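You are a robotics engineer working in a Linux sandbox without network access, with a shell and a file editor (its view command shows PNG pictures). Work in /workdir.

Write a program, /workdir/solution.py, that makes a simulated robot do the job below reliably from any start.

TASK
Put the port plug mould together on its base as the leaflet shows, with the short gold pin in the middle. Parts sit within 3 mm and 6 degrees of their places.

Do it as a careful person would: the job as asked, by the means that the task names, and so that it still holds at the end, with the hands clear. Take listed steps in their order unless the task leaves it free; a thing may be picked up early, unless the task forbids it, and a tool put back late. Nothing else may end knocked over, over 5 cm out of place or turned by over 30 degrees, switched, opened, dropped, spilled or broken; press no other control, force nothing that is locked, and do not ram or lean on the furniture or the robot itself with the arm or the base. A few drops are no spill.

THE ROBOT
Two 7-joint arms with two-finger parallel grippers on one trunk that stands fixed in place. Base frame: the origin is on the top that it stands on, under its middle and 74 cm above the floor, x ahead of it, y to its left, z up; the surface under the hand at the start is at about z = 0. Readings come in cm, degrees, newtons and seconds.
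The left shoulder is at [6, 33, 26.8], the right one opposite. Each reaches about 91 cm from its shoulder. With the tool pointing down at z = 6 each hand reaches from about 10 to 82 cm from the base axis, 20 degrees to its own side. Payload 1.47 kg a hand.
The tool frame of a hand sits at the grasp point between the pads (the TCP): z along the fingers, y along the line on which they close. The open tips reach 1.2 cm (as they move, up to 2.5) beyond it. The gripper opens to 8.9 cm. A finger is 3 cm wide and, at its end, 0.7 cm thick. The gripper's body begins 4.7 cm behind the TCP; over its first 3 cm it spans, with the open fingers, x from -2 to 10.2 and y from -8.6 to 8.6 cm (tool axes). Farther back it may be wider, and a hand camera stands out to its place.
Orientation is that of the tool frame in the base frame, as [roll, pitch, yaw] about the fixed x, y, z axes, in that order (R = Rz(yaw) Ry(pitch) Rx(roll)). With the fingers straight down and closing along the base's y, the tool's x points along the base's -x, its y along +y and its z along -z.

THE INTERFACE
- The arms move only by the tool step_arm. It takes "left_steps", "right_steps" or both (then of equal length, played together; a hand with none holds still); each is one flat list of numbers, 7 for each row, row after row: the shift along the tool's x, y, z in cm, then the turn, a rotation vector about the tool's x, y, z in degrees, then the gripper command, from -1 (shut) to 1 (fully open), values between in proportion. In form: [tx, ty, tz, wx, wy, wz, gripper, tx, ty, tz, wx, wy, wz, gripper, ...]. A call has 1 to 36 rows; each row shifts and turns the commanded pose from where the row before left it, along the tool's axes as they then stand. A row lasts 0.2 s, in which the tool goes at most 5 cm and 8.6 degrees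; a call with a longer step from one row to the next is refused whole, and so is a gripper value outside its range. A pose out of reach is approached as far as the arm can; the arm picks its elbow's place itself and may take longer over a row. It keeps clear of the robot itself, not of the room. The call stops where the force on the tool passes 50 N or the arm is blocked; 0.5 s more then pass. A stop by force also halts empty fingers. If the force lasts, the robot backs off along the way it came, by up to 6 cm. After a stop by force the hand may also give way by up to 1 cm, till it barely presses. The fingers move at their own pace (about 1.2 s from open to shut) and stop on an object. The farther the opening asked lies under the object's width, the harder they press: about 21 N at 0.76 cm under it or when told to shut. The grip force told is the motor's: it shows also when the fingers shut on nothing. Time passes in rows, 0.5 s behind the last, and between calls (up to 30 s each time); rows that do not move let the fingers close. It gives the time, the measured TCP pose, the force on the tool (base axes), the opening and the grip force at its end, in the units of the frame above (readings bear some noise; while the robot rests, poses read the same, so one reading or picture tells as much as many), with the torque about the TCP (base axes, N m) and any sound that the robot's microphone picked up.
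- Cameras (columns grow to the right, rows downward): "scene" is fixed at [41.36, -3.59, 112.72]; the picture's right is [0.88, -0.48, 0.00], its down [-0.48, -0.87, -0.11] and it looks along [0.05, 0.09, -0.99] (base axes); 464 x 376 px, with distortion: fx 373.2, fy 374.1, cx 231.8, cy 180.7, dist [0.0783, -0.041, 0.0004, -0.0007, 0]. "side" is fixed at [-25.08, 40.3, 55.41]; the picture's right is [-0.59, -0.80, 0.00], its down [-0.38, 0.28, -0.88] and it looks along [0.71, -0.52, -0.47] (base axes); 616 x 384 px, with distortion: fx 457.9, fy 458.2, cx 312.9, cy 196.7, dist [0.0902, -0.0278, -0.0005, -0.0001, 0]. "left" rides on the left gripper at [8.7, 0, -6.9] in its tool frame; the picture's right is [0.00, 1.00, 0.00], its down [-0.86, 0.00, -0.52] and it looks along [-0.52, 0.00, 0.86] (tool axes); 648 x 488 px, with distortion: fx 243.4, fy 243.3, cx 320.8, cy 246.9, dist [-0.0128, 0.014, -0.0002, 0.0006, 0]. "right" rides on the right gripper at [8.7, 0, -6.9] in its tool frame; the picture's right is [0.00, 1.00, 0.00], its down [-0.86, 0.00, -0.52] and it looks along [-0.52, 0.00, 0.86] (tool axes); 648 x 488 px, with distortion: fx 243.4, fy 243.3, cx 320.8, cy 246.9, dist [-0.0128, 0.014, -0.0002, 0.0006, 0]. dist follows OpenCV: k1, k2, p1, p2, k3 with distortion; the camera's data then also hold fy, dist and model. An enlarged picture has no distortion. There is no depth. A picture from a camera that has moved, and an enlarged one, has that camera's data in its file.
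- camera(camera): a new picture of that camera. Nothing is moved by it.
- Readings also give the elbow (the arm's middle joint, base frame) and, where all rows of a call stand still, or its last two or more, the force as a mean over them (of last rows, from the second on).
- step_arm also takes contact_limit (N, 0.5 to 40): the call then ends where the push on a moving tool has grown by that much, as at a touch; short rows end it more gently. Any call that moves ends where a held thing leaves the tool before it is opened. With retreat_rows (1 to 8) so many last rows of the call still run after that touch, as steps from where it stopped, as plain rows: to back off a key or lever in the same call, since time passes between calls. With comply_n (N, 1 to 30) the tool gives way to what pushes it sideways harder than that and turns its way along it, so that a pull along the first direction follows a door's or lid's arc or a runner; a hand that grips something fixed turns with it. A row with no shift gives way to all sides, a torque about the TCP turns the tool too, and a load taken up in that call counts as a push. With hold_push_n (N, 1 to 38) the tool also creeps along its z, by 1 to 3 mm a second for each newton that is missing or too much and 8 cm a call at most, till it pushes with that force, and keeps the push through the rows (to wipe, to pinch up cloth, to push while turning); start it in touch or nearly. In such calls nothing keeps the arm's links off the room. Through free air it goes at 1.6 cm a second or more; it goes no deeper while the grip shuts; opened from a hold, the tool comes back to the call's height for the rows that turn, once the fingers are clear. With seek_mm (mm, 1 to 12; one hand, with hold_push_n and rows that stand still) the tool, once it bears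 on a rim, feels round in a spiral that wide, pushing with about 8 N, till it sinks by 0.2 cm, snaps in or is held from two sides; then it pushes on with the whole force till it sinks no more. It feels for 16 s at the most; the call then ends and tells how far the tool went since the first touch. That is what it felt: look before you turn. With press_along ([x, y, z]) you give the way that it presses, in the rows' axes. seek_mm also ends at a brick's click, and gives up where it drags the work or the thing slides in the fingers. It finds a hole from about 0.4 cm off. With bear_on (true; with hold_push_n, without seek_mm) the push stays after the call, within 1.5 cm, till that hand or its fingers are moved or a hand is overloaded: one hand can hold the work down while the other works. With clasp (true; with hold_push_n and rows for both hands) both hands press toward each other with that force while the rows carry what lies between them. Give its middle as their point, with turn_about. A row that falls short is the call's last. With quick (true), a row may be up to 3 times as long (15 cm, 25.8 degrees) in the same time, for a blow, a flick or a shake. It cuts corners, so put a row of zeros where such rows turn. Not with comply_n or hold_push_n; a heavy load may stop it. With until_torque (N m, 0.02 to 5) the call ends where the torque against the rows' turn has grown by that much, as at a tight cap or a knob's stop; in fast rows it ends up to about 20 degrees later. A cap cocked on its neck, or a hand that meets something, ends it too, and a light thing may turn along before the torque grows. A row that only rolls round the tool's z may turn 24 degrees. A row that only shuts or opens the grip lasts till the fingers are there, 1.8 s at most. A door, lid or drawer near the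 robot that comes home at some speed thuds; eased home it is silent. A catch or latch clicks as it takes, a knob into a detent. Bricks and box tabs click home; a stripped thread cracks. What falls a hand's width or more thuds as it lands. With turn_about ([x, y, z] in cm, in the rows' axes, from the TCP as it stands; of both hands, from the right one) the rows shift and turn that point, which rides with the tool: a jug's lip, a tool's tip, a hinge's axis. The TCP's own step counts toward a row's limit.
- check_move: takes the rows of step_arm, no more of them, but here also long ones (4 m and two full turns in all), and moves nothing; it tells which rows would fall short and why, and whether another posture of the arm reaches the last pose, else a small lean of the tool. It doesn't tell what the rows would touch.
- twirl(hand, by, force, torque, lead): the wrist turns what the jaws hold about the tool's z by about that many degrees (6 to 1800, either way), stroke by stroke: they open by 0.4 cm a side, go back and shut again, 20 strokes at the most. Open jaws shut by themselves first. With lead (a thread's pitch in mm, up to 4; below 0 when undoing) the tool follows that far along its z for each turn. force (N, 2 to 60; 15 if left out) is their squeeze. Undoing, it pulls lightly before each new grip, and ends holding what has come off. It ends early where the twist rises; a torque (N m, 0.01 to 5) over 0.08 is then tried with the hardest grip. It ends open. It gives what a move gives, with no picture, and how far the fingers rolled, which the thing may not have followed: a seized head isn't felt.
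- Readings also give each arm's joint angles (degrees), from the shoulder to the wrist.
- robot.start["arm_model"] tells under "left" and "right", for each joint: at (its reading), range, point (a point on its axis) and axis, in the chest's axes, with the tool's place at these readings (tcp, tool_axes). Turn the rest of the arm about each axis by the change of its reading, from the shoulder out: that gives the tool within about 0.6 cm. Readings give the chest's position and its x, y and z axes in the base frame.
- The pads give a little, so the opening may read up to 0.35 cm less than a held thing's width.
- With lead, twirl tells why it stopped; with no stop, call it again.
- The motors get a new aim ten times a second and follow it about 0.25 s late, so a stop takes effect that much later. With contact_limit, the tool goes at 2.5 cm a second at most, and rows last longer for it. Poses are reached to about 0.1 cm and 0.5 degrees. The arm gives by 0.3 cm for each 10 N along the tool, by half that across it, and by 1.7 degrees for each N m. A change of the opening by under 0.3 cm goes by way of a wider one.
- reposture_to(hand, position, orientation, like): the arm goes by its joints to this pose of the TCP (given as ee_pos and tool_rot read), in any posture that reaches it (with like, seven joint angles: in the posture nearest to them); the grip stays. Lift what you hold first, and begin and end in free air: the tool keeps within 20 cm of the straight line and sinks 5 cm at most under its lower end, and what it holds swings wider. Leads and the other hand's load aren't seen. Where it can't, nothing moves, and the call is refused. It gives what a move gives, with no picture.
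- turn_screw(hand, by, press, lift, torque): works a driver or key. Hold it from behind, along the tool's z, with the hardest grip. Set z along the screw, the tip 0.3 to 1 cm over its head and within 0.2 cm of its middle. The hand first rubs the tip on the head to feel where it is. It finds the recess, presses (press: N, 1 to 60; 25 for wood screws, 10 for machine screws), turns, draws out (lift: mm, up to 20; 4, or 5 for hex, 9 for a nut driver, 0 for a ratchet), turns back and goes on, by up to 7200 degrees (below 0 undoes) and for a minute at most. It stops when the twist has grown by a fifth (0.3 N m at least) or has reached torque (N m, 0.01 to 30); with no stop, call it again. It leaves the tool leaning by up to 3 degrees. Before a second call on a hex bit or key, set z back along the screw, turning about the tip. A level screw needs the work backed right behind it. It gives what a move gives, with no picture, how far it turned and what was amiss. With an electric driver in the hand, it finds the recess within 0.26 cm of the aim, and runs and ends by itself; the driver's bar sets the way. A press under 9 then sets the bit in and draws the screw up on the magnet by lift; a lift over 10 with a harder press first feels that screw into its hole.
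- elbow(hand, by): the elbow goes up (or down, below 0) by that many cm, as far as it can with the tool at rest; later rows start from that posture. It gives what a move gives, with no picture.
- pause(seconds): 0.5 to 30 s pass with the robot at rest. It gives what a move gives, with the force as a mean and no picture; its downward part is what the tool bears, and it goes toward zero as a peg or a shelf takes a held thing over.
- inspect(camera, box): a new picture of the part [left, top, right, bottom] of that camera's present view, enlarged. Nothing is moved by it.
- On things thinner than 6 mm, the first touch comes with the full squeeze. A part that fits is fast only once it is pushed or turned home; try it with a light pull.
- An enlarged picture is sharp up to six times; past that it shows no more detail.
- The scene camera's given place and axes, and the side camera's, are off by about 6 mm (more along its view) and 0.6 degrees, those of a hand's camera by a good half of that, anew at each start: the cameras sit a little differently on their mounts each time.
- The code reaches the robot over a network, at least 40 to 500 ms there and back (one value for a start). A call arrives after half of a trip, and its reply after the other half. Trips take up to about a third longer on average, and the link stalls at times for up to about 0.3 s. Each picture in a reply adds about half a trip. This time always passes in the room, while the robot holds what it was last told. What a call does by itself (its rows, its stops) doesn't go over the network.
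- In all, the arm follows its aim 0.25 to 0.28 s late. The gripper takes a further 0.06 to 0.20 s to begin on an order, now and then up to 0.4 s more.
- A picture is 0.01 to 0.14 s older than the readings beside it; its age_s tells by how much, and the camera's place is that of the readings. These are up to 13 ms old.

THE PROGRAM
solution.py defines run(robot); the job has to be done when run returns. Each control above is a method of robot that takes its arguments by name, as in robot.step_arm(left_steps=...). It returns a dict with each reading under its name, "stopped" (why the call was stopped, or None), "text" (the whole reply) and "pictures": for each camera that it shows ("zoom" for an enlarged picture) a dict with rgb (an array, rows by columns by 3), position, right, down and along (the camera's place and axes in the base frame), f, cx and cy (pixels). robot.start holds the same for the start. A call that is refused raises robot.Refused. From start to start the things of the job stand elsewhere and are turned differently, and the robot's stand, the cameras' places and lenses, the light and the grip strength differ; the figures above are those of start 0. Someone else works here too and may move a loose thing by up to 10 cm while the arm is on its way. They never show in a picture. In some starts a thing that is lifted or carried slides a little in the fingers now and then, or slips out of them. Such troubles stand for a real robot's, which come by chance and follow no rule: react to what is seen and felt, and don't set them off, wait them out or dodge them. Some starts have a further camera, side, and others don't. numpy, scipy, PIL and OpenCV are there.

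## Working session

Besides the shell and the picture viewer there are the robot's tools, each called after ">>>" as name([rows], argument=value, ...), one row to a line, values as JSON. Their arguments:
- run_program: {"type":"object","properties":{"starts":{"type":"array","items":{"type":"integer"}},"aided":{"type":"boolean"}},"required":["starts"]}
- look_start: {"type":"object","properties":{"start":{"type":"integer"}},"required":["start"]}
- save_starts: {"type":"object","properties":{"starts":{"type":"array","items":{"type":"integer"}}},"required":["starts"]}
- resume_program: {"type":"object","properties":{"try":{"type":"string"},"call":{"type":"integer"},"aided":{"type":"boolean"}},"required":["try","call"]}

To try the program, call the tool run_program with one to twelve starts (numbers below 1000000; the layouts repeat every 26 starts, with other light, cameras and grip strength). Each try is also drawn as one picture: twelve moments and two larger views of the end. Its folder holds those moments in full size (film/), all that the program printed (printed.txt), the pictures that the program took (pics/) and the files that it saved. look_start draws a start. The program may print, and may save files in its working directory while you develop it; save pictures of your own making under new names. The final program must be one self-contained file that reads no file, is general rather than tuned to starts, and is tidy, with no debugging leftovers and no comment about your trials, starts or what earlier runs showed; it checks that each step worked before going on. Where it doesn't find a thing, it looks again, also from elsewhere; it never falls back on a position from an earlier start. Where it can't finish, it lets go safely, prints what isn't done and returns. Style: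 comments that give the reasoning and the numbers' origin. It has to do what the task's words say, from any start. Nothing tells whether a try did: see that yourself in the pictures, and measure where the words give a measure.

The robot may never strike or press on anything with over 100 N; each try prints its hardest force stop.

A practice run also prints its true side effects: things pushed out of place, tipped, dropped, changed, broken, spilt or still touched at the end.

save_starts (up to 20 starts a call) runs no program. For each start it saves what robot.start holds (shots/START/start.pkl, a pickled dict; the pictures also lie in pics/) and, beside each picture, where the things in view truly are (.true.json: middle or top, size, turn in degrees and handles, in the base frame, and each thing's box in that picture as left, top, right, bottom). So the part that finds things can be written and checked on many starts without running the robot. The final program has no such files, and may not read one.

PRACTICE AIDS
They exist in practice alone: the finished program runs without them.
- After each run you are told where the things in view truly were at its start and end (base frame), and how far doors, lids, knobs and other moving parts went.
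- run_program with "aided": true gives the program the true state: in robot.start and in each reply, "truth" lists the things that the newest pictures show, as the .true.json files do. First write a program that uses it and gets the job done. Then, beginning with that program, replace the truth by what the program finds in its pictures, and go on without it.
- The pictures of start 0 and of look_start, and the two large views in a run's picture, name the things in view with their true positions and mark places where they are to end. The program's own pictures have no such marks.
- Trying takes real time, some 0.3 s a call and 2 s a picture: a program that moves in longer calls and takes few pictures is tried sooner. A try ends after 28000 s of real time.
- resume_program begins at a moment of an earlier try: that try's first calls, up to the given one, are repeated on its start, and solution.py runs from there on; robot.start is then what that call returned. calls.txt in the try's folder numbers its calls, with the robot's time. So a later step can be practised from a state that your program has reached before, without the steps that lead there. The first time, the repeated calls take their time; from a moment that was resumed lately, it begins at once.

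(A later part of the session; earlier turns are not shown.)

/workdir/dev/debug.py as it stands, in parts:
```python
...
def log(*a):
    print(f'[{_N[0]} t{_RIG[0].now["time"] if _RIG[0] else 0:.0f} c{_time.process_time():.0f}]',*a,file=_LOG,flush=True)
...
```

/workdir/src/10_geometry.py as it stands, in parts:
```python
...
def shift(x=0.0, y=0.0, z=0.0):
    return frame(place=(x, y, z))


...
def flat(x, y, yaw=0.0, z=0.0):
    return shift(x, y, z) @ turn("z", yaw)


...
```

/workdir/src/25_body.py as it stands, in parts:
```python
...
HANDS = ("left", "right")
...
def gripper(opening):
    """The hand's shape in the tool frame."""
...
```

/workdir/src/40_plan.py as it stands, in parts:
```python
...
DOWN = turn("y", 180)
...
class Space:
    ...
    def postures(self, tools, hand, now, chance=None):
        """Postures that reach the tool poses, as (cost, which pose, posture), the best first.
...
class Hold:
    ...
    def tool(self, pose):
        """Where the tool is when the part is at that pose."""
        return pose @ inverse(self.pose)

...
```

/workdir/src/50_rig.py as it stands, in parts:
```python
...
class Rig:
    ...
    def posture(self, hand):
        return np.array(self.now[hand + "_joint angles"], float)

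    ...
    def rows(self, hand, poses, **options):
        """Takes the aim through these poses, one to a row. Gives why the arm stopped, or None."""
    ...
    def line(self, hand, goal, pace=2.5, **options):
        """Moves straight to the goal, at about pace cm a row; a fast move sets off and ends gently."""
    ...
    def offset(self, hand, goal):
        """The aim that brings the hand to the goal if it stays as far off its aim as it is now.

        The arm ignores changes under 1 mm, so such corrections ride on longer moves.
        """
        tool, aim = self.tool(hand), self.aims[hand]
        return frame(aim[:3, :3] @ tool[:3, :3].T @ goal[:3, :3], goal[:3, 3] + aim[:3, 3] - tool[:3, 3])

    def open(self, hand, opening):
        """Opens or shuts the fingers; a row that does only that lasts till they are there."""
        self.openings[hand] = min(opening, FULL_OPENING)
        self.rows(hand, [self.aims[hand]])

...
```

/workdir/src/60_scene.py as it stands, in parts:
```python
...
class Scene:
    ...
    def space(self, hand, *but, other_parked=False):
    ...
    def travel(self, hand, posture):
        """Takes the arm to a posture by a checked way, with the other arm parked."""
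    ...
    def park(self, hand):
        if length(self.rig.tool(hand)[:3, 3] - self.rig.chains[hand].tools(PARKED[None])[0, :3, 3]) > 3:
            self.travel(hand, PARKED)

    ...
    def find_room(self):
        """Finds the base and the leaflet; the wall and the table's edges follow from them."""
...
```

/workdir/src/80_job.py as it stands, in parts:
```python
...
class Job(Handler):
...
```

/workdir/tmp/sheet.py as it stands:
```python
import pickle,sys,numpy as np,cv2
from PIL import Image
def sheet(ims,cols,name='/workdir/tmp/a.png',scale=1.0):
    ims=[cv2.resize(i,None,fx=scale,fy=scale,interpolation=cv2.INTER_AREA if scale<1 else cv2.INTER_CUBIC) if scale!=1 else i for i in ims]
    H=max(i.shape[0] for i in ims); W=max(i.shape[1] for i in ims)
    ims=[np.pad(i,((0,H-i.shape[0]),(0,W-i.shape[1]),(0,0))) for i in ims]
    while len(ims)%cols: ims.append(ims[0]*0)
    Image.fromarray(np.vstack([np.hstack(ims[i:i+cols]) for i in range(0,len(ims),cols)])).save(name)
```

```bash
cd /workdir; sed -n '361,462p' runs/012_start16/log.txt | cut -c1-250; cat tmp/show.py
```

```text
[194 t263 c20] swing l x1 (33.20,12.74,21.85 yaw-135.3 lean0.3) off [-0.03  0.07 -0.05] q [ 37 -25   0 143   0  62 -99] dq [0 0 0 0 0 0 0] F [-0.2, 0.5, 0.5] w 0.78 
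[195 t263 c20] fit ejector_pin [195] (33.44,12.77,14.50 yaw45.1 lean0.1) d [0. 0. 0.] [-0.  0.  0.] share 0.84 n62
[195 t263 c20] fit ejector_pin [195] (33.42,12.75,14.53 yaw45.1 lean0.3) d [-0.02 -0.02  0.03] [-0.17  0.16 -0.  ] share 0.82 n62
[195 t263 c20] hold [-0.  0. -0.] [ 0.  0. -0.] 0.84 
[195 t263 c20] fit base [195] (34.77,14.24,-0.01 yaw-135.0 lean0.0) d [-0.    0.04 -0.01] [ 0.   -0.    0.01] share 0.90 n249
[195 t263 c20] fit ejector_plate [195] (34.67,14.21,1.51 yaw-134.9 lean0.0) d [-0.   -0.05 -0.  ] [ 0.   -0.    0.02] share 0.90 n142
[196 t268 c20] rows l n7 {'contact_limit': 4} (33.20,12.59,12.21 yaw-135.3 lean0.4) off [ 0.04 -0.02  0.04] [-0.15  0.24  0.1 ] F [-0.1, -0.1, -0.4] w 0.78 q [ 37 -16   0 152   0  43 -99] 
[197 t268 c20] fit ejector_pin [197] (33.36,12.66,4.81 yaw45.1 lean0.1) d [-0.01  0.    0.  ] [-0.  0.  0.] share 0.83 n53
[197 t268 c20] fit ejector_pin [197] (33.34,12.65,4.83 yaw45.1 lean0.3) d [-0.03 -0.02  0.02] [-0.16  0.11  0.  ] share 0.83 n54
[197 t268 c20] hold [ 0.    0.01 -0.  ] [-0.    0.01 -0.  ] 0.83 
[197 t268 c20] fit base [197] (34.75,14.22,-0.01 yaw-134.9 lean0.0) d [-0.02 -0.01 -0.01] [-0.    0.    0.06] share 0.80 n182
[197 t268 c20] fit ejector_plate [197] (34.70,14.23,1.51 yaw-134.8 lean0.0) d [0.05 0.03 0.  ] [-0.    0.   -0.05] share 0.81 n74
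[198 t270 c20] rows l n1 {'contact_limit': 4} (33.17,12.74,10.92 yaw-135.3 lean0.4) off [0.05 0.02 0.05] [ 0.09 -0.02  0.07] F [0.2, 1.2, -0.1] w 0.78 q [ 37 -14   0 154   0  40 -98] 
[199 t270 c20] fit ejector_pin [199] (33.39,12.82,3.56 yaw45.1 lean0.4) d [-0.    0.01  0.  ] [-0.  0.  0.] share 0.92 n53
[199 t270 c20] fit ejector_pin [199] (33.36,12.79,3.60 yaw45.1 lean0.4) d [-0.03 -0.02  0.04] [-0.06  0.03  0.  ] share 0.91 n53
[199 t270 c20] hold [-0.    0.01 -0.  ] [ 0.  0. -0.] 0.92 
[199 t270 c20] fit base [199] (34.76,14.19,-0.01 yaw-134.9 lean0.0) d [ 0.   -0.03 -0.  ] [ 0.    0.   -0.02] share 0.75 n178
[199 t270 c20] fit ejector_plate [199] (34.72,14.21,1.52 yaw-134.9 lean0.0) d [0.01 0.01 0.  ] [-0.    0.   -0.05] share 0.74 n58
[200 t271 c20] rows l n1 {'contact_limit': 4} (33.15,12.58,10.41 yaw-135.3 lean0.4) off [ 0.02 -0.07  0.05] [-0.03 -0.07  0.11] F [-0.2, -0.2, 0.2] w 0.78 q [ 37 -13   0 154   0  39 -99] 
[202 t274 c20] rows l n4 {'contact_limit': 4} (33.13,12.60,10.10 yaw-135.3 lean0.3) off [ 0.   -0.05  0.84] [ 0.04 -0.    0.11] F [-0.8, 0.3, 0.3] w 0.78 q [ 37 -13   0 154   0  39 -99] stopped in row 3 (left hand): the force on the tool changed by a
[202 t274 c20] lowered ejector pin (2.11,-0.02,2.71 yaw-179.9 lean0.0) left 0.38 True
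[203 t274 c20] fit ejector_pin [203] (33.29,12.67,2.73 yaw45.1 lean0.1) d [-0.  0.  0.] [0. 0. 0.] share 0.91 n47
[203 t274 c20] fit ejector_pin [203] (33.29,12.67,2.74 yaw45.1 lean0.1) d [-0.01  0.    0.02] [ 0.08 -0.06  0.  ] share 0.91 n47
[203 t274 c20] hold [-0.  0. -0.] [-0. -0. -0.] 0.91 
[204 t275 c20] CAUGHT [0.1 0.9]
[205 t276 c20] rows l n1  (33.13,12.60,10.45 yaw-135.3 lean0.4) off [-0.   -0.06  0.05] [-0.03 -0.07  0.11] F [-1.2, 0.1, -0.7] w 0.78 q [ 37 -13   0 154   0  39 -99] 
[206 t278 c20] rows l n4 {'contact_limit': 6} (33.11,12.63,9.76 yaw-135.3 lean0.4) off [-0.02 -0.03  0.49] [-0.03 -0.07  0.11] F [-0.4, -0.7, 0.3] w 0.78 q [ 37 -12   0 154   0  38 -99] stopped in row 4 (left hand): the force on the tool changed by a
[206 t278 c20] lowered ejector pin (2.10,-0.05,2.37 yaw-179.9 lean0.1) left 0.04 True
[207 t279 c20] rows l n1  (33.19,12.69,9.76 yaw-135.3 lean0.3) off [ 0.06  0.03 -0.  ] [ 0.04 -0.    0.11] F [-0.7, 0.8, -1.1] w 1.57 q [ 37 -12   0 154   0  38 -99] 
[208 t281 c20] rows l n6  (33.10,12.70,12.67 yaw-135.3 lean0.4) off [-0.03  0.04 -0.  ] [-0.03 -0.07  0.11] F [-0.1, 0.6, 0.4] w 1.57 q [ 37 -17   0 152   0  44 -99] 
[209 t283 c20] rows l n7  (33.13,12.63,21.89 yaw-135.3 lean0.4) off [-0.06 -0.06  0.03] [-0.07 -0.07  0.  ] F [0.0, -0.3, 1.0] w 1.57 q [ 37 -25   0 143   0  62 -99] 
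[210 t283 c20] fit base [210] (34.71,14.20,-0.02 yaw-135.0 lean0.0) d [-0.05  0.01 -0.  ] [-0.    0.   -0.05] share 0.73 n205
[210 t283 c20] fit ejector_plate [210] (34.67,14.18,1.51 yaw-134.8 lean0.0) d [-0.   -0.04 -0.  ] [ 0.   -0.    0.14] share 0.68 n149
[210 t283 c20] fit ejector_pin [210] (33.30,12.77,2.31 yaw-134.8 lean0.0) d [0.04 0.01 0.  ] [0. 0. 0.] share 0.87 n68
[210 t283 c21] seated ejector pin [-0.04  0.02  0.  ] 0.8676470588235294 68 0.74025977
[210 t283 c21] === MOVE retainer plate left (61.52,48.97,-0.02 yaw82.0 lean0.0) tool (61.52,48.97,2.37 yaw82.0 lean0.0) seat
[211 t285 c21] rows l n1  (33.13,12.63,21.84 yaw-135.3 lean0.3) off [-0.06 -0.06 -0.02] [-0. -0.  0.] F [0.3, 0.7, -0.9] w 7.09 q [ 37 -25   0 143   0  62 -99] 
[212 t290 c21] swing l x1 (61.55,48.99,16.91 yaw82.0 lean0.2) off [0.04 0.02 0.04] q [-15  24  -1  96   0  61  66] dq [ 1  0 -1  0  0  0  0] F [1.0, -0.4, -0.4] w 7.09 
[213 t290 c21] fit cavity_plate [213] (46.77,37.44,-0.05 yaw158.8 lean0.0) d [ 0.04  0.04 -0.  ] [-0.   -0.    0.01] share 0.76 n144
[213 t290 c21] fit retainer_plate [213] (61.42,49.02,-0.02 yaw82.1 lean0.0) d [-0.1   0.05  0.  ] [-0.   -0.    0.11] share 0.96 n160
[214 t290 c21] fit retainer_plate [214] (61.39,49.07,0.06 yaw82.1 lean0.0) d [-0.   -0.03  0.06] [ 0.   -0.    0.18] share 0.98 n160
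[215 t296 c21] rows l n9 {'contact_limit': 4} (61.33,48.98,4.20 yaw81.9 lean0.4) off [-0.02 -0.07 -0.01] [ 0.03  0.2  -0.19] F [0.2, -0.3, 0.0] w 7.09 q [-15  34  -2 102   1  44  65] 
[216 t296 c21] fit retainer_plate [216] (61.17,48.36,0.03 yaw79.4 lean0.0) d [ 0.01 -0.03  0.03] [ 0.   -0.    0.31] share 0.33 n160
[216 t296 c21] fit retainer_plate [216] (61.08,48.36,0.00 yaw81.1 lean0.0) d [ 0.25 -0.15  0.  ] [ 0.    0.   -4.06] share 0.27 n160
[216 t296 c21] SETBACK the retainer plate is not where it was
[218 t300 c21] rows l n9  (61.42,49.07,16.87 yaw82.2 lean0.1) off [ 0.03  0.   -0.06] [-0.1   0.01  0.06] F [0.1, -0.2, -0.6] w 7.09 q [-14  23  -2  96   1  61  65] 
[219 t302 c21] swing l x1 (66.15,50.52,23.43 yaw16.0 lean10.0) off [-0.02 -0.01 -0.  ] q [-18  23   2  89  -1  58   0] dq [-1  0  2  0 -1  0  0] F [0.3, -0.3, -0.1] w 7.09 
[221 t302 c21] fit retainer_plate [221] (60.21,42.84,0.06 yaw79.4 lean0.0) d [ 0.21 -0.08  0.06] [-0.    0.   -0.57] share 0.95 n162
[221 t302 c22] === MOVE retainer plate left (60.21,42.84,0.06 yaw79.4 lean0.0) tool (60.21,42.84,2.37 yaw79.4 lean0.0) seat
[222 t304 c22] rows l n1  (66.14,50.55,23.41 yaw16.1 lean10.0) off [-0.03  0.02 -0.02] [-0.09 -0.03 -0.1 ] F [-0.4, 0.3, -0.4] w 7.09 q [-18  23   2  89  -1  58   0] 
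[223 t307 c22] swing l x1 (60.18,42.79,16.84 yaw79.4 lean0.1) off [-0.03 -0.05 -0.03] q [ -9  18  -1 103   1  58  69] dq [ 1  0 -1  0  1  0  0] F [0.1, -1.6, 0.1] w 7.09 
[224 t307 c22] fit cavity_plate [224] (46.77,37.42,-0.05 yaw158.9 lean0.0) d [ 0.04  0.02 -0.  ] [0.   0.   0.04] share 0.75 n191
[224 t307 c22] fit core_plate [224] (54.74,16.11,0.03 yaw52.4 lean0.0) d [ 0.02  0.12 -0.  ] [-0.   -0.   -0.01] share 0.98 n244
[224 t307 c22] fit retainer_plate [224] (60.16,42.82,0.06 yaw79.5 lean0.0) d [-0.05 -0.02  0.  ] [-0.   -0.    0.06] share 0.94 n160
[225 t307 c22] fit retainer_plate [225] (60.13,42.82,0.05 yaw79.4 lean0.0) d [ 0.05 -0.02  0.05] [ 0.   -0.    0.02] share 0.98 n160
[226 t313 c22] rows l n9 {'contact_limit': 4} (60.10,42.85,4.33 yaw79.3 lean0.1) off [-0.07 -0.02  0.06] [-0.12 -0.08 -0.18] F [0.9, -0.1, 0.4] w 7.09 q [ -9  30  -2 109   1  41  68] 
[227 t313 c22] fit retainer_plate [227] (60.11,42.76,0.02 yaw79.4 lean0.0) d [-0.03  0.05  0.02] [ 0.   -0.   -0.01] share 0.99 n160
[228 t315 c22] rows l n1 {'contact_limit': 4} (60.14,42.81,2.40 yaw79.3 lean0.1) off [-0.04  0.03  0.06] [-0.22 -0.06 -0.33] F [0.9, -0.8, -0.7] w 7.09 q [ -9  32  -2 109   2  39  68] 
[229 t315 c22] fit retainer_plate [229] (60.12,42.76,0.02 yaw-100.6 lean0.0) d [ 0.01 -0.   -0.  ] [ 0. -0. -0.] share 1.00 n160
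[230 t318 c22] rows l n1  (60.13,42.80,2.44 yaw79.6 lean0.0) off [-0.05  0.02  0.1 ] [-0.12 -0.08 -0.03] F [-0.5, -0.3, -0.5] w 5.57 q [ -9  32  -2 109   2  39  68] 
[230 t318 c22] gripped retainer plate 5.57 27.5 [-0.19  0.    0.03]
[231 t319 c22] rows l n4  (60.13,42.77,4.17 yaw79.6 lean0.1) off [-0.05 -0.01  0.01] [-0.22 -0.06 -0.03] F [-0.8, 0.6, -1.5] w 5.57 q [ -8  30  -2 109   2  41  68] 
[232 t322 c22] rows l n9  (60.12,42.78,16.88 yaw79.6 lean0.1) off [-0.06 -0.    0.04] [-0.22 -0.06 -0.03] F [-0.6, -0.6, -1.3] w 5.57 q [ -8  18  -3 103   1  58  69] 
[233 t322 c22] fit retainer_plate [233] (60.18,42.75,14.48 yaw-100.3 lean0.0) d [ 0.02  0.   -0.  ] [ 0.02 -0.01 -0.03] share 0.99 n140
[233 t322 c22] fit retainer_plate [233] (60.18,42.73,14.44 yaw-100.4 lean0.1) d [ 0.02 -0.02 -0.04] [ 0.13 -0.03 -0.13] share 0.99 n140
[233 t322 c22] hold [0.01 0.02 0.  ] [-0.01  0.02  0.03] 0.99 
[234 t324 c22] swing l x1 (34.68,14.33,16.90 yaw44.8 lean0.4) off [-0.15 -0.01 -0.  ] q [ 32 -21   1 148   1  53  77] dq [-1  0  1  0  1  0 -1] F [0.1, -0.1, -0.9] w 5.57 
[235 t324 c22] fit retainer_plate [235] (34.73,14.33,14.50 yaw-135.0 lean0.2) d [ 0. -0. -0.] [ 0.01 -0.01 -0.  ] share 0.97 n140
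[235 t324 c22] fit retainer_plate [235] (34.70,14.30,14.43 yaw-135.1 lean0.2) d [-0.02 -0.03 -0.07] [ 0.02 -0.02 -0.11] share 0.94 n140
[235 t324 c22] hold [-0.  0.  0.] [-0.    0.01  0.  ] 0.97 
[235 t324 c22] fit base [235] (34.71,14.24,-0.02 yaw-134.9 lean0.0) d [-0.    0.04 -0.  ] [-0.   -0.    0.08] share 0.87 n191
[235 t324 c22] fit ejector_plate [235] (34.67,14.22,1.51 yaw-134.7 lean0.0) d [0. 0. 0.] [-0.    0.    0.01] share 0.80 n76
[236 t326 c22] rows l n5 {'contact_limit': 4} (34.84,14.42,13.58 yaw44.9 lean0.1) off [-0.09  0.04  0.06] [-0.33 -0.05 -0.32] F [-0.2, 0.5, -0.9] w 5.57 q [ 32 -17   1 151   0  46  77] 
[237 t326 c22] fit retainer_plate [237] (34.84,14.44,11.17 yaw-135.0 lean0.2) d [ 0.  0. -0.] [ 0.01 -0.01 -0.02] share 0.99 n140
[237 t326 c22] fit retainer_plate [237] (34.82,14.42,11.12 yaw-135.1 lean0.2) d [-0.02 -0.02 -0.05] [ 0.02 -0.02 -0.13] share 0.99 n140
[237 t326 c22] hold [ 0. -0.  0.] [0.   0.02 0.02] 0.99 
[237 t326 c22] fit base [237] (34.71,14.21,-0.01 yaw-134.9 lean0.0) d [ 0.01 -0.03  0.  ] [ 0.   -0.   -0.02] share 0.73 n184
[237 t326 c23] fit ejector_plate [237] (34.67,14.19,1.52 yaw-134.7 lean0.0) d [-0.  0. -0.] [-0.  0. -0.] share 0.78 n50
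[238 t328 c23] rows l n1 {'contact_limit': 4} (34.72,14.25,12.29 yaw45.4 lean0.4) off [-0.16 -0.04  0.02] [ 0.05  0.16 -0.07] F [0.4, 0.2, -0.8] w 5.57 q [ 32 -15   2 151   0  44  78] 
[239 t328 c23] fit retainer_plate [239] (34.70,14.29,9.86 yaw-134.5 lean0.5) d [-0. -0. -0.] [ 0.01 -0.01 -0.02] share 0.99 n140
[239 t328 c23] fit retainer_plate [239] (34.68,14.27,9.82 yaw-134.6 lean0.5) d [-0.02 -0.02 -0.04] [ 0.01 -0.   -0.11] share 0.99 n140
[239 t328 c23] hold [-0. -0.  0.] [0.   0.01 0.02] 0.99 
[239 t328 c23] fit base [239] (34.70,14.21,-0.01 yaw-134.9 lean0.0) d [-0.02  0.01  0.  ] [ 0. -0.  0.] share 0.75 n163
[239 t328 c23] fit ejector_plate [239] (34.65,14.19,1.52 yaw-134.7 lean0.0) d [-0. -0. -0.] [ 0.  0. -0.] share 0.78 n41
[240 t329 c23] rows l n1 {'contact_limit': 4} (34.90,14.27,11.95 yaw45.5 lean0.1) off [-0.03 -0.1   0.15] [0.09 0.01 0.26] F [-1.0, -0.3, -1.9] w 5.57 q [ 32 -14   2 152   0  43  78] 
[242 t332 c23] rows l n25 {'contact_limit': 4} (34.91,14.25,11.62 yaw45.4 lean0.1) off [-0.02 -0.12  7.06] [0.02 0.08 0.16] F [-0.1, 0.2, 0.8] w 5.57 q [ 32 -14   2 152   0  42  78] stopped in row 3 (left hand): the force on the tool changed by as mu
[242 t332 c23] lowered retainer plate (0.01,0.15,9.22 yaw0.4 lean0.1) left 6.49 True
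[243 t332 c23] fit retainer_plate [243] (34.88,14.24,9.22 yaw-134.5 lean0.2) d [ 0.  0. -0.] [ 0.01 -0.01 -0.01] share 0.99 n140
[243 t332 c23] fit retainer_plate [243] (34.86,14.22,9.19 yaw-134.6 lean0.2) d [-0.01 -0.02 -0.04] [ 0.02 -0.02 -0.07] share 0.99 n140
[243 t332 c23] hold [0. 0. 0.] [-0.    0.02  0.01] 0.99 
[244 t333 c23] CAUGHT [-0.8 -0.4]
[245 t334 c23] rows l n1  (34.91,14.26,11.91 yaw45.4 lean0.1) off [-0.01 -0.11 -0.  ] [0.09 0.01 0.16] F [1.0, 0.5, -1.2] w 5.57 q [ 31 -14   2 152   0  42  78] 
[246 t336 c23] rows l n24 {'contact_limit': 6} (34.98,14.24,11.66 yaw45.4 lean0.1) off [ 0.06 -0.13  6.93] [0.09 0.01 0.16] F [0.1, -0.7, 0.0] w 5.57 q [ 31 -14   2 152   0  42  78] stopped in row 4 (left hand): the force on the tool changed by as mu
[246 t336 c23] lowered retainer plate (-0.04,0.21,9.26 yaw0.4 lean0.2) left 6.53 True
[247 t336 c23] fit retainer_plate [247] (34.98,14.24,9.23 yaw-134.5 lean0.2) d [-0.  0. -0.] [ 0.01 -0.01 -0.01] share 0.99 n140
[247 t336 c23] fit retainer_plate [247] (34.96,14.22,9.19 yaw-134.6 lean0.2) d [-0.02 -0.02 -0.04] [-0.    0.   -0.05] share 1.00 n140
[247 t336 c23] hold [-0. -0.  0.] [-0.    0.02  0.01] 0.99 
[248 t337 c23] CAUGHT [ 0.2 -0.5]
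[249 t337 c23]   reply {'the left tool went since the first touch': [0.17, -0.12, 0.01]}
[249 t355 c23] rows l n3 {'hold_push_n': 8, 'seek_mm': 3, 'press_along': [-0.0007119283129990955, -0.0028992788377737483, 0.9999955436602194]} (35.22,14.10,11.63 yaw44.7 lean0.2) off [ 0.3  -0.27 -0.03] [-0.05  0.   -0.54] F [-0.8, 0.2, 7.7] w 5.57 q
[250 t356 c23] rows l n23 {'contact_limit': 8} (35.45,13.89,11.63 yaw45.2 lean0.9) off [ 0.53 -0.48  6.87] [-0.55 -0.49 -0.04] F [0.1, 0.0, -0.3] w 5.57 q [ 30 -13   3 151   1  41  77] stopped in row 4 (left hand): the force on the tool changed by as
[250 t356 c23] lowered retainer plate (-0.12,0.82,9.23 yaw0.2 lean0.9) left 6.50 True
import sys,glob,numpy as np
sys.path.insert(0,'/workdir/tmp')
from sheet import sheet
from PIL import Image
run=glob.glob(f'/workdir/runs/{sys.argv[1]}*')[0]; ims=[]
for n in sys.argv[2:]:
    fs=sorted(glob.glob(f'{run}/fits/{int(n):04d}_*.jpg'))
    if fs: ims.append(np.array(Image.open(fs[-1])))
    else:
        import os
        pics=[f for f in sorted(glob.glob(run+'/pics/*.png'),key=lambda f:int(os.path.basename(f).split('_')[0])) if not os.path.basename(f).startswith('000_')]
        pk=[int(os.path.basename(p)[:4]) for p in sorted(glob.glob(run+'/fits/*.pkl'))]
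        ims.append(np.array(Image.open(pics[pk.index(int(n))]).convert('RGB')))
c=1 if len(ims)==1 else 2 if len(ims)<5 else 3 if len(ims)<10 else 4
sheet(ims,c,scale={1:1.3,2:0.9,3:0.7,4:0.55}[c])
```

```bash
cd /workdir; cat dev/build.py; cat > dev/exp5.py <<'EOF'
# ---- experiment: fine positioning in free air ----
def run(robot):
    job = Job(robot); rig = job.rig
    job.find_room()
    rng = np.random.default_rng(1); rec=[]
    def do(hand, poses, tag, **k):
        rig.rows(hand, poses, **k); rec.append((tag, hand, rig.aims[hand].copy(), rig.tool(hand), rig.posture(hand)))
    for hand in HANDS:
        job.park(HANDS[hand=="left"])
        tools = np.array([job.table @ flat(0,0,y,20) @ DOWN for y in (0,180)])
        opts = job.space(hand, other_parked=True).postures(tools, gripper(8), rig.posture(hand))
        job.travel(hand, opts[0][2])
        home = rig.aims[hand]
        # a staircase of small lateral steps
        for axis in (0,1):
            for s in [0.04]*6+[-0.04]*12+[0.04]*6:
                d=np.zeros(3); d[axis]=s
                do(hand,[shift(*d)@rig.aims[hand]],f'stair{axis}')
        for variant in ('lat','bob','slow'):
            for trial in range(5):
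                goal = shift(*rng.uniform(-0.3,0.3,2),0) @ home
                rig.line(hand, shift(z=2)@rig.aims[hand])
                rig.line(hand, rig.offset(hand, goal), contact_limit=4)
                errs=[(rig.tool(hand)-goal)[:3,3]]
                for it in range(4):
                    aim = shift(*(goal-rig.tool(hand))[:2,3]) @ rig.aims[hand]
                    if variant=='lat': do(hand,[aim],variant)
                    elif variant=='bob': do(hand,[shift(z=0.5)@aim,shift(z=0.5)@aim,aim],variant)
                    else: do(hand,[shift(z=z)@aim for z in (0.6,0.6,0.3,0)],variant)
                    errs.append((rig.tool(hand)-goal)[:3,3])
                for it in range(2):
                    do(hand,[shift(z=-0.3*k)@rig.aims[hand] for k in (1,2)],'down',contact_limit=4)
                    errs.append((rig.tool(hand)-goal)[:3,3])
                log('TRIAL',hand,variant,np.array(errs)[:,0],np.array(errs)[:,1])
    _pickle.dump(rec,open('rec.pkl','wb'))
EOF
python3 dev/build.py debug exp5
```

```text
import glob,sys
src=''.join(open(f).read() for f in sorted(glob.glob('/workdir/src/[0-9]*.py')))
for t in sys.argv[1:]: src+='\n\n'+open(f'/workdir/dev/{t}.py').read()
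compile(src,'s','exec'); open('/workdir/solution.py','w').write(src); print(len(src.splitlines()),'lines')
2044 lines
```

>>> run_program(starts=[16])

```text
start 16: the program ran to its end; ended at 382 s after 340 calls; force stops 0; side effects: none; picture: runs/013_start16/film.png
truly, at the start (base frame, cm): ejector plate middle [71.0, 25.7, 0.6], turned -61.0 degrees; retainer plate middle [61.3, 49.0, 0.5], turned 82.0 degrees; core plate middle [54.7, 15.8, 0.9], turned -127.0 degrees; cavity plate middle [46.6, 37.3, 1.1], turned 159.0 degrees; cover plate middle [33.3, 28.5, 0.6], turned -162.0 degrees; sprue puller middle [31.1, -0.5, 5.4], turned -150.0 degrees; spacer block middle [8.1, -21.9, 2.3], turned -170.0 degrees; ejector pin middle [35.0, 1.7, 6.0], turned -150.0 degrees; return spring middle [28.4, -15.2, 1.2], turned 122.0 degrees; core insert middle [25.1, 5.3, 1.0], turned -116.0 degrees; spacer block middle [-6.3, -9.4, 2.3], turned -112.0 degrees; ejector pin middle [27.2, -2.8, 6.0], turned -150.0 degrees; return spring middle [21.6, 8.7, 1.2], turned 144.0 degrees; core insert middle [16.2, 5.1, 1.0], turned -158.0 degrees; sprue bush middle [43.4, 6.9, 2.3], turned 82.0 degrees; locating ring middle [20.4, -13.4, 0.6], turned 64.0 degrees
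truly, at the end (base frame, cm): ejector plate middle [71.0, 25.7, 0.6], turned -61.0 degrees; retainer plate middle [61.3, 49.0, 0.5], turned 82.0 degrees; core plate middle [54.7, 15.8, 0.9], turned -127.0 degrees; cavity plate middle [46.6, 37.3, 1.1], turned 159.0 degrees; cover plate middle [33.3, 28.5, 0.6], turned -162.0 degrees; sprue puller middle [31.1, -0.5, 5.4], turned -150.0 degrees; spacer block middle [8.1, -21.9, 2.3], turned -170.0 degrees; ejector pin middle [35.0, 1.7, 6.0], turned -150.0 degrees; return spring middle [28.4, -15.2, 1.2], turned 122.0 degrees; core insert middle [25.1, 5.3, 1.0], turned -116.0 degrees; spacer block middle [-6.3, -9.4, 2.3], turned -112.0 degrees; ejector pin middle [27.2, -2.8, 6.0], turned -150.0 degrees; return spring middle [21.6, 8.7, 1.2], turned 144.0 degrees; core insert middle [16.2, 5.1, 1.0], turned -158.0 degrees; sprue bush middle [43.4, 6.9, 2.3], turned 82.0 degrees; locating ring middle [20.4, -13.4, 0.6], turned 64.0 degrees
```

```bash
cd /workdir; grep TRIAL runs/013_start16/log.txt | cut -c1-200; python3 - <<'EOF'
import pickle,numpy as np
np.set_printoptions(precision=2,suppress=True,linewidth=200)
rec=pickle.load(open('/workdir/runs/013_start16/rec.pkl','rb'))
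from scipy.spatial.transform import Rotation as R
for tag,h,a,t,q in rec:
    if tag.startswith('stair') and h=='left': print(tag,h,a[:3,3],t[:3,3],(t-a)[:3,3],R.from_matrix(t[:3,:3]@a[:3,:3].T).as_rotvec(degrees=True),q)
EOF
```

```text
[58 t61 c3] TRIAL left lat [-0.   -0.08  0.08 -0.01 -0.    0.03  0.05] [ 0.05 -0.07  0.07 -0.02 -0.01  0.08  0.07]
[66 t69 c3] TRIAL left lat [-0.01 -0.    0.09 -0.07  0.01 -0.    0.01] [ 0.06 -0.1  -0.02 -0.03  0.04  0.03  0.05]
[74 t76 c3] TRIAL left lat [ 0.09 -0.06 -0.06  0.06 -0.   -0.09 -0.04] [-0.01  0.    0.01 -0.02  0.    0.05 -0.05]
[82 t84 c3] TRIAL left lat [ 0.03  0.06  0.06 -0.01 -0.05  0.01 -0.13] [-0.01  0.01 -0.    0.07 -0.08  0.08  0.05]
[90 t92 c3] TRIAL left lat [ 0.    0.    0.   -0.03 -0.03 -0.03 -0.03] [-0.   -0.01 -0.01 -0.   -0.   -0.02  0.02]
[98 t102 c3] TRIAL left bob [ 0.06  0.08 -0.06 -0.04  0.    0.01  0.02] [-0.02 -0.05  0.12 -0.1  -0.01 -0.06 -0.04]
[106 t112 c3] TRIAL left bob [ 0.04 -0.04  0.1  -0.   -0.04 -0.1  -0.02] [ 0.1  -0.04  0.03  0.08 -0.03 -0.02 -0.05]
[114 t121 c3] TRIAL left bob [-0.01  0.05  0.04  0.03 -0.01 -0.11 -0.05] [-0.07  0.01  0.01  0.01  0.03 -0.04 -0.05]
[122 t130 c3] TRIAL left bob [ 0.06  0.02  0.01  0.04 -0.04 -0.05 -0.06] [-0.05 -0.02 -0.01 -0.06  0.02  0.03  0.06]
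[130 t140 c3] TRIAL left bob [ 0.04  0.01 -0.04  0.01  0.06  0.04  0.03] [-0.04 -0.03  0.06 -0.04 -0.06  0.07  0.07]
[138 t150 c3] TRIAL left slow [ 0.09 -0.05 -0.03  0.    0.07  0.01 -0.01] [-0.15  0.06  0.03  0.01 -0.06 -0.03  0.03]
[146 t160 c3] TRIAL left slow [ 0.07 -0.01  0.09 -0.06 -0.09 -0.04  0.04] [ 0.01 -0.1  -0.04  0.07 -0.06 -0.05 -0.08]
[154 t170 c3] TRIAL left slow [-0.02 -0.04  0.04 -0.    0.05  0.07  0.08] [-0.09 -0.04  0.03  0.07 -0.02  0.01  0.  ]
[162 t181 c3] TRIAL left slow [-0.01  0.08 -0.07 -0.02 -0.01 -0.    0.03] [-0.01 -0.02 -0.04  0.06 -0.02 -0.01 -0.04]
[170 t191 c3] TRIAL left slow [-0.   -0.09  0.04  0.03 -0.07  0.01  0.03] [ 0.01 -0.07  0.   -0.02 -0.06  0.03 -0.01]
[228 t250 c4] TRIAL right lat [ 0.09  0.    0.01 -0.08  0.1   0.    0.03] [ 0.04 -0.02 -0.02 -0.09  0.07  0.12 -0.01]
[236 t258 c4] TRIAL right lat [ 0.03  0.03 -0.07  0.11 -0.07 -0.03 -0.08] [-0.02 -0.03  0.04  0.01  0.03 -0.02 -0.03]
[244 t266 c4] TRIAL right lat [-0.06 -0.04 -0.04  0.05  0.01 -0.01 -0.06] [ 0.05  0.05 -0.1   0.11 -0.02 -0.05 -0.11]
[252 t274 c4] TRIAL right lat [-0.05 -0.04 -0.04  0.02 -0.03 -0.01 -0.02] [-0.01 -0.01 -0.01  0.08  0.01 -0.   -0.  ]
[260 t282 c4] TRIAL right lat [ 0.03  0.02 -0.06  0.1  -0.05 -0.03 -0.1 ] [ 0.05  0.06  0.01  0.01 -0.01 -0.11 -0.01]
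[268 t292 c4] TRIAL right bob [ 0.13 -0.03  0.05 -0.05  0.07 -0.05 -0.06] [ 0.03  0.08 -0.04 -0.12  0.01  0.07  0.04]
[276 t301 c4] TRIAL right bob [ 0.15  0.08 -0.08  0.04 -0.03 -0.01 -0.  ] [-0.04 -0.03  0.07  0.03 -0.01 -0.03 -0.04]
[284 t311 c4] TRIAL right bob [-0.09 -0.02 -0.04  0.07 -0.08 -0.1  -0.1 ] [ 0.08 -0.01 -0.04 -0.02 -0.01  0.05  0.01]
[292 t320 c4] TRIAL right bob [-0.    0.08 -0.01 -0.    0.01 -0.07 -0.  ] [ 0.02  0.01 -0.06 -0.05 -0.04  0.09 -0.03]
[300 t330 c4] TRIAL right bob [ 0.    0.05 -0.09  0.01  0.02 -0.01  0.07] [-0.01 -0.03  0.01 -0.05  0.07  0.06  0.01]
[308 t340 c4] TRIAL right slow [-0.03  0.06  0.03 -0.06  0.11  0.13  0.05] [ 0.08 -0.04 -0.04  0.03 -0.04  0.    0.06]
[316 t350 c4] TRIAL right slow [ 0.02  0.07  0.01 -0.03  0.04  0.01 -0.01] [-0.04  0.03 -0.04  0.09 -0.01 -0.03 -0.01]
[324 t361 c4] TRIAL right slow [-0.07 -0.    0.09  0.01  0.01  0.01 -0.03] [-0.06  0.01  0.03  0.02  0.01  0.   -0.05]
[332 t371 c4] TRIAL right slow [ 0.04 -0.03 -0.03 -0.06  0.06  0.08  0.04] [-0.03  0.09 -0.04  0.06 -0.15 -0.13 -0.16]
[340 t382 c4] TRIAL right slow [ 0.04 -0.   -0.06  0.03  0.08 -0.05 -0.03] [ 0.11 -0.07  0.04  0.05 -0.01 -0.01 -0.03]
stair0 left [34.65 14.49 20.25] [34.6  14.44 20.25] [-0.05 -0.05  0.  ] [ 0.14 -0.14 -0.18] [  33.   -23.6    0.1  144.3   -0.2   59.2 -101.8]
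stair0 left [34.69 14.49 20.25] [34.6  14.44 20.25] [-0.09 -0.05  0.  ] [ 0.14 -0.14 -0.18] [  33.   -23.6    0.1  144.3   -0.2   59.2 -101.8]
stair0 left [34.73 14.49 20.25] [34.7  14.53 20.21] [-0.03  0.04 -0.04] [ 0.21 -0.07 -0.18] [  32.9  -23.5    0.   144.2   -0.3   59.3 -102. ]
stair0 left [34.77 14.49 20.25] [34.74 14.45 20.21] [-0.03 -0.04 -0.04] [ 0.21 -0.07 -0.18] [  32.9  -23.2    0.1  144.1   -0.2   59.2 -101.9]
stair0 left [34.81 14.49 20.25] [34.84 14.52 20.22] [ 0.03  0.03 -0.03] [ 0.21 -0.07 -0.18] [  32.8  -23.2    0.   144.    -0.3   59.2 -102.1]
stair0 left [34.85 14.49 20.25] [34.84 14.51 20.22] [-0.01  0.02 -0.03] [ 0.21 -0.07 -0.18] [  32.9  -23.2    0.   144.    -0.3   59.2 -102.1]
stair0 left [34.81 14.49 20.25] [34.84 14.51 20.22] [ 0.03  0.02 -0.03] [ 0.21 -0.07 -0.18] [  32.9  -23.2    0.   144.    -0.3   59.2 -102.1]
stair0 left [34.77 14.49 20.25] [34.84 14.51 20.22] [ 0.07  0.02 -0.03] [ 0.21 -0.07 -0.18] [  32.9  -23.2    0.   144.    -0.3   59.2 -102.1]
stair0 left [34.73 14.49 20.25] [34.67 14.51 20.22] [-0.06  0.02 -0.03] [ 0.21 -0.07 -0.18] [  32.9  -23.5    0.   144.3   -0.3   59.2 -102. ]
stair0 left [34.69 14.49 20.25] [34.68 14.51 20.21] [-0.01  0.02 -0.04] [ 0.21 -0.07 -0.18] [  32.9  -23.5    0.   144.2   -0.3   59.2 -102. ]
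stair0 left [34.65 14.49 20.25] [34.68 14.51 20.21] [ 0.03  0.02 -0.04] [ 0.21 -0.07 -0.18] [  32.9  -23.5    0.   144.2   -0.3   59.2 -102. ]
stair0 left [34.61 14.49 20.25] [34.55 14.51 20.23] [-0.06  0.02 -0.02] [ 0.21 -0.07 -0.18] [  33.   -23.7    0.1  144.5   -0.2   59.3 -101.9]
stair0 left [34.57 14.49 20.25] [34.56 14.51 20.22] [-0.01  0.02 -0.03] [ 0.21 -0.07 -0.18] [  32.9  -23.7    0.1  144.4   -0.2   59.3 -101.9]
stair0 left [34.53 14.49 20.25] [34.56 14.51 20.22] [ 0.03  0.02 -0.03] [ 0.21 -0.07 -0.18] [  32.9  -23.7    0.1  144.5   -0.2   59.3 -101.9]
stair0 left [34.49 14.49 20.25] [34.48 14.6  20.21] [-0.01  0.11 -0.04] [ 0.21 -0.07 -0.18] [  32.9  -23.9    0.1  144.6   -0.2   59.3 -101.9]
stair0 left [34.45 14.49 20.25] [34.47 14.58 20.31] [0.02 0.09 0.06] [ 0.21 -0.07 -0.18] [  32.9  -24.     0.1  144.5   -0.2   59.5 -101.9]
stair0 left [34.41 14.49 20.25] [34.4  14.49 20.21] [-0.01 -0.   -0.04] [ 0.21 -0.07 -0.18] [  33.   -24.     0.2  144.7   -0.2   59.3 -101.8]
stair0 left [34.37 14.49 20.25] [34.41 14.49 20.22] [ 0.04 -0.   -0.03] [ 0.21 -0.07 -0.18] [  33.   -24.     0.2  144.7   -0.2   59.3 -101.8]
stair0 left [34.41 14.49 20.25] [34.41 14.49 20.22] [ 0.   -0.   -0.03] [ 0.21 -0.07 -0.18] [  33.   -24.     0.2  144.7   -0.2   59.3 -101.8]
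stair0 left [34.45 14.49 20.25] [34.49 14.43 20.19] [ 0.04 -0.06 -0.06] [ 0.21 -0.07 -0.18] [  33.   -23.7    0.2  144.5   -0.2   59.3 -101.7]
stair0 left [34.49 14.49 20.25] [34.49 14.43 20.2 ] [ 0.   -0.06 -0.05] [ 0.21 -0.07 -0.18] [  33.   -23.8    0.2  144.5   -0.2   59.3 -101.7]
stair0 left [34.53 14.49 20.25] [34.49 14.43 20.2 ] [-0.04 -0.06 -0.05] [ 0.21 -0.07 -0.18] [  33.   -23.8    0.2  144.5   -0.2   59.3 -101.7]
stair0 left [34.57 14.49 20.25] [34.54 14.52 20.2 ] [-0.03  0.03 -0.05] [ 0.21 -0.07 -0.18] [  32.9  -23.7    0.1  144.4   -0.2   59.3 -101.9]
stair0 left [34.61 14.49 20.25] [34.69 14.51 20.19] [ 0.08  0.02 -0.06] [ 0.21 -0.07 -0.18] [  32.9  -23.4    0.   144.2   -0.3   59.2 -102. ]
stair1 left [34.61 14.53 20.25] [34.62 14.59 20.19] [ 0.01  0.06 -0.06] [ 0.21 -0.07 -0.18] [  32.9  -23.7    0.   144.4   -0.3   59.2 -102. ]
stair1 left [34.61 14.57 20.25] [34.62 14.59 20.18] [ 0.01  0.02 -0.07] [ 0.21 -0.07 -0.18] [  32.9  -23.6    0.   144.4   -0.3   59.2 -102. ]
stair1 left [34.61 14.61 20.25] [34.73 14.66 20.29] [0.12 0.05 0.04] [ 0.21 -0.07 -0.18] [  32.8  -23.7   -0.1  144.3   -0.3   59.4 -102.1]
stair1 left [34.61 14.65 20.25] [34.72 14.65 20.29] [ 0.11 -0.    0.04] [ 0.21 -0.07 -0.18] [  32.8  -23.6   -0.1  144.3   -0.3   59.4 -102.1]
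stair1 left [34.61 14.69 20.25] [34.63 14.72 20.3 ] [0.02 0.03 0.05] [ 0.21 -0.07 -0.18] [  32.8  -23.9   -0.1  144.4   -0.3   59.4 -102.1]
stair1 left [34.61 14.73 20.25] [34.63 14.72 20.29] [ 0.02 -0.01  0.04] [ 0.21 -0.07 -0.18] [  32.8  -23.8   -0.1  144.4   -0.3   59.5 -102.1]
stair1 left [34.61 14.69 20.25] [34.63 14.71 20.3 ] [0.02 0.02 0.05] [ 0.21 -0.07 -0.18] [  32.8  -23.9   -0.1  144.4   -0.3   59.5 -102.1]
stair1 left [34.61 14.65 20.25] [34.63 14.72 20.3 ] [0.02 0.07 0.05] [ 0.21 -0.07 -0.18] [  32.8  -23.8   -0.1  144.4   -0.3   59.5 -102.1]
stair1 left [34.61 14.61 20.25] [34.54 14.63 20.29] [-0.07  0.02  0.04] [ 0.21 -0.07 -0.18] [  32.9  -23.9    0.   144.5   -0.3   59.5 -102. ]
stair1 left [34.61 14.57 20.25] [34.64 14.56 20.3 ] [ 0.03 -0.01  0.05] [ 0.21 -0.07 -0.18] [  32.9  -23.7    0.   144.3   -0.3   59.4 -102. ]
stair1 left [34.61 14.53 20.25] [34.63 14.57 20.3 ] [0.02 0.04 0.05] [ 0.21 -0.07 -0.18] [  32.9  -23.7    0.   144.3   -0.3   59.4 -102. ]
stair1 left [34.61 14.49 20.25] [34.63 14.57 20.3 ] [0.02 0.08 0.05] [ 0.21 -0.07 -0.18] [  32.9  -23.7    0.   144.3   -0.3   59.4 -102. ]
stair1 left [34.61 14.45 20.25] [34.64 14.42 20.27] [ 0.03 -0.03  0.02] [ 0.21 -0.07 -0.18] [  33.   -23.5    0.1  144.2   -0.2   59.4 -101.8]
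stair1 left [34.61 14.41 20.25] [34.64 14.43 20.28] [0.03 0.02 0.03] [ 0.21 -0.07 -0.18] [  33.   -23.5    0.1  144.2   -0.2   59.4 -101.8]
stair1 left [34.61 14.37 20.25] [34.62 14.35 20.22] [ 0.01 -0.02 -0.03] [ 0.21 -0.07 -0.28] [  33.   -23.4    0.2  144.2   -0.2   59.3 -101.8]
stair1 left [34.61 14.33 20.25] [34.62 14.23 20.23] [ 0.01 -0.1  -0.02] [ 0.21 -0.07 -0.18] [  33.1  -23.2    0.3  144.    -0.1   59.3 -101.6]
stair1 left [34.61 14.29 20.25] [34.63 14.23 20.24] [ 0.02 -0.06 -0.01] [ 0.21 -0.07 -0.18] [  33.1  -23.2    0.3  144.    -0.1   59.3 -101.6]
stair1 left [34.61 14.25 20.25] [34.63 14.23 20.24] [ 0.02 -0.02 -0.01] [ 0.21 -0.07 -0.18] [  33.1  -23.2    0.3  144.    -0.1   59.3 -101.6]
stair1 left [34.61 14.29 20.25] [34.63 14.23 20.24] [ 0.02 -0.06 -0.01] [ 0.21 -0.07 -0.18] [  33.1  -23.2    0.3  144.    -0.1   59.3 -101.6]
stair1 left [34.61 14.33 20.25] [34.57 14.29 20.23] [-0.04 -0.04 -0.02] [ 0.21 -0.07 -0.18] [  33.1  -23.5    0.3  144.2   -0.2   59.3 -101.7]
stair1 left [34.61 14.37 20.25] [34.57 14.29 20.23] [-0.04 -0.08 -0.02] [ 0.21 -0.07 -0.18] [  33.1  -23.4    0.3  144.2   -0.2   59.3 -101.7]
stair1 left [34.61 14.41 20.25] [34.59 14.45 20.23] [-0.02  0.04 -0.02] [ 0.21 -0.07 -0.18] [  33.   -23.6    0.1  144.3   -0.2   59.3 -101.8]
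stair1 left [34.61 14.45 20.25] [34.59 14.45 20.22] [-0.02 -0.   -0.03] [ 0.21 -0.07 -0.18] [  33.   -23.6    0.1  144.3   -0.2   59.3 -101.8]
stair1 left [34.61 14.49 20.25] [34.59 14.45 20.22] [-0.02 -0.04 -0.03] [ 0.21 -0.07 -0.18] [  33.   -23.6    0.1  144.3   -0.2   59.3 -101.8]
```

```bash
cd /workdir; for d in runs/008_start16 runs/010_start16 runs/010_start20 runs/011_start0 runs/012_start16 runs/013_start16; do echo $d $(ls $d/pics | wc -l) $(tail -1 $d/calls.txt | cut -c1-60); ls -l --time-style=full-iso $d | awk '{print $7,$9}' | tr '\n' ' '; echo; ls -ltr --time-style=full-iso $d/pics | sed -n '2p;$p' | awk '{print $7,$9}' | tr '\n' ' '; echo; done; grep -h "stopped in row" runs/012_start16/log.txt | head -2; sed -n 100,104p runs/012_start16/calls.txt | cut -c1-600
```

```text
runs/008_start16 1168 1034 1149.3 s inspect
  00:00:00.000000000 calls.txt 04:43:08.636967910 film 00:00:00.000000000 film.png 04:42:26.032966353 fits 04:42:26.028966352 log.txt 04:42:25.989707022 pics 04:42:26.052966353 printed.txt 04:11:46.370458542 solution.py 
00:00:00.000000000 997_zoom.png 00:00:00.000000000 000_left.json 
runs/010_start16 238 160 161.6 s step_arm
  00:00:00.000000000 calls.txt 04:54:12.116992159 film 00:00:00.000000000 film.png 04:53:50.880991383 fits 04:54:00.488653576 log.txt 04:53:50.809781343 pics 04:54:00.488653576 printed.txt 04:50:02.013960550 solution.py 
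00:00:00.000000000 179_zoom.png 00:00:00.000000000 000_left.json 
runs/010_start20 112 71 61.9 s inspect
  00:00:00.000000000 calls.txt 04:51:49.756986956 film 00:00:00.000000000 film.png 04:51:41.300986647 fits 04:51:41.920986670 log.txt 04:51:41.293652043 pics 04:51:42.000986673 printed.txt 04:50:01.853703140 solution.py 
00:00:00.000000000 081_zoom.png 00:00:00.000000000 000_left.json 
runs/011_start0 130 98 90.4 s step_arm
  00:00:00.000000000 calls.txt 05:12:39.801032644 film 00:00:00.000000000 film.png 05:12:15.485031756 fits 05:12:18.430477774 log.txt 05:12:15.397586255 pics 05:08:31.766118324 printed.txt 05:08:31.219684037 solution.py 
00:00:00.000000000 112_zoom.png 00:00:00.000000000 000_left.json 
runs/012_start16 898 923 1370.0 s reposture_to
  00:00:00.000000000 calls.txt 06:11:40.169162042 film 00:00:00.000000000 film.png 06:10:39.741159833 fits 06:10:45.868548694 log.txt 06:10:39.727661150 pics 06:10:41.404609040 printed.txt 05:27:05.754586715 solution.py 
00:00:00.000000000 980_left.png 00:00:00.000000000 000_left.json 
runs/013_start16 8 340 381.6 s step_arm
  00:00:00.000000000 calls.txt 06:21:25.569183438 film 00:00:00.000000000 film.png 06:15:27.377170346 fits 06:21:06.653182746 log.txt 06:15:27.030149886 pics 06:15:26.990753868 printed.txt 06:21:06.657182747 rec.pkl 06:15:26.477221309 solution.py 
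00:00:00.000000000 000_side.png 00:00:00.000000000 000_left.json 
[102 t114 c15] rows l n17 {'contact_limit': 4} (34.74,14.16,8.14 yaw-135.1 lean0.0) off [-0.05  0.09  4.49] [-0.1   0.    0.06] F [-2.3, 2.7, 3.6] w 5.6 q [  33   -8    0  154    0   35 -102] stopped in row 4 (left hand): the force on the tool changed by as much as was asked; the commanded pose now li
[106 t118 c15] rows l n17 {'contact_limit': 6} (34.73,14.16,8.16 yaw-135.1 lean0.0) off [-0.04  0.06  4.54] [-0.1   0.    0.06] F [0.6, -0.2, -1.7] w 5.6 q [  33   -8    0  154    0   35 -102] stopped in row 3 (left hand): the force on the tool changed by as much as was asked; the commanded pose now li
100 111.2 s step_arm
101 112.3 s pause
102 113.8 s step_arm
103 114.0 s inspect
104 115.3 s pause
```

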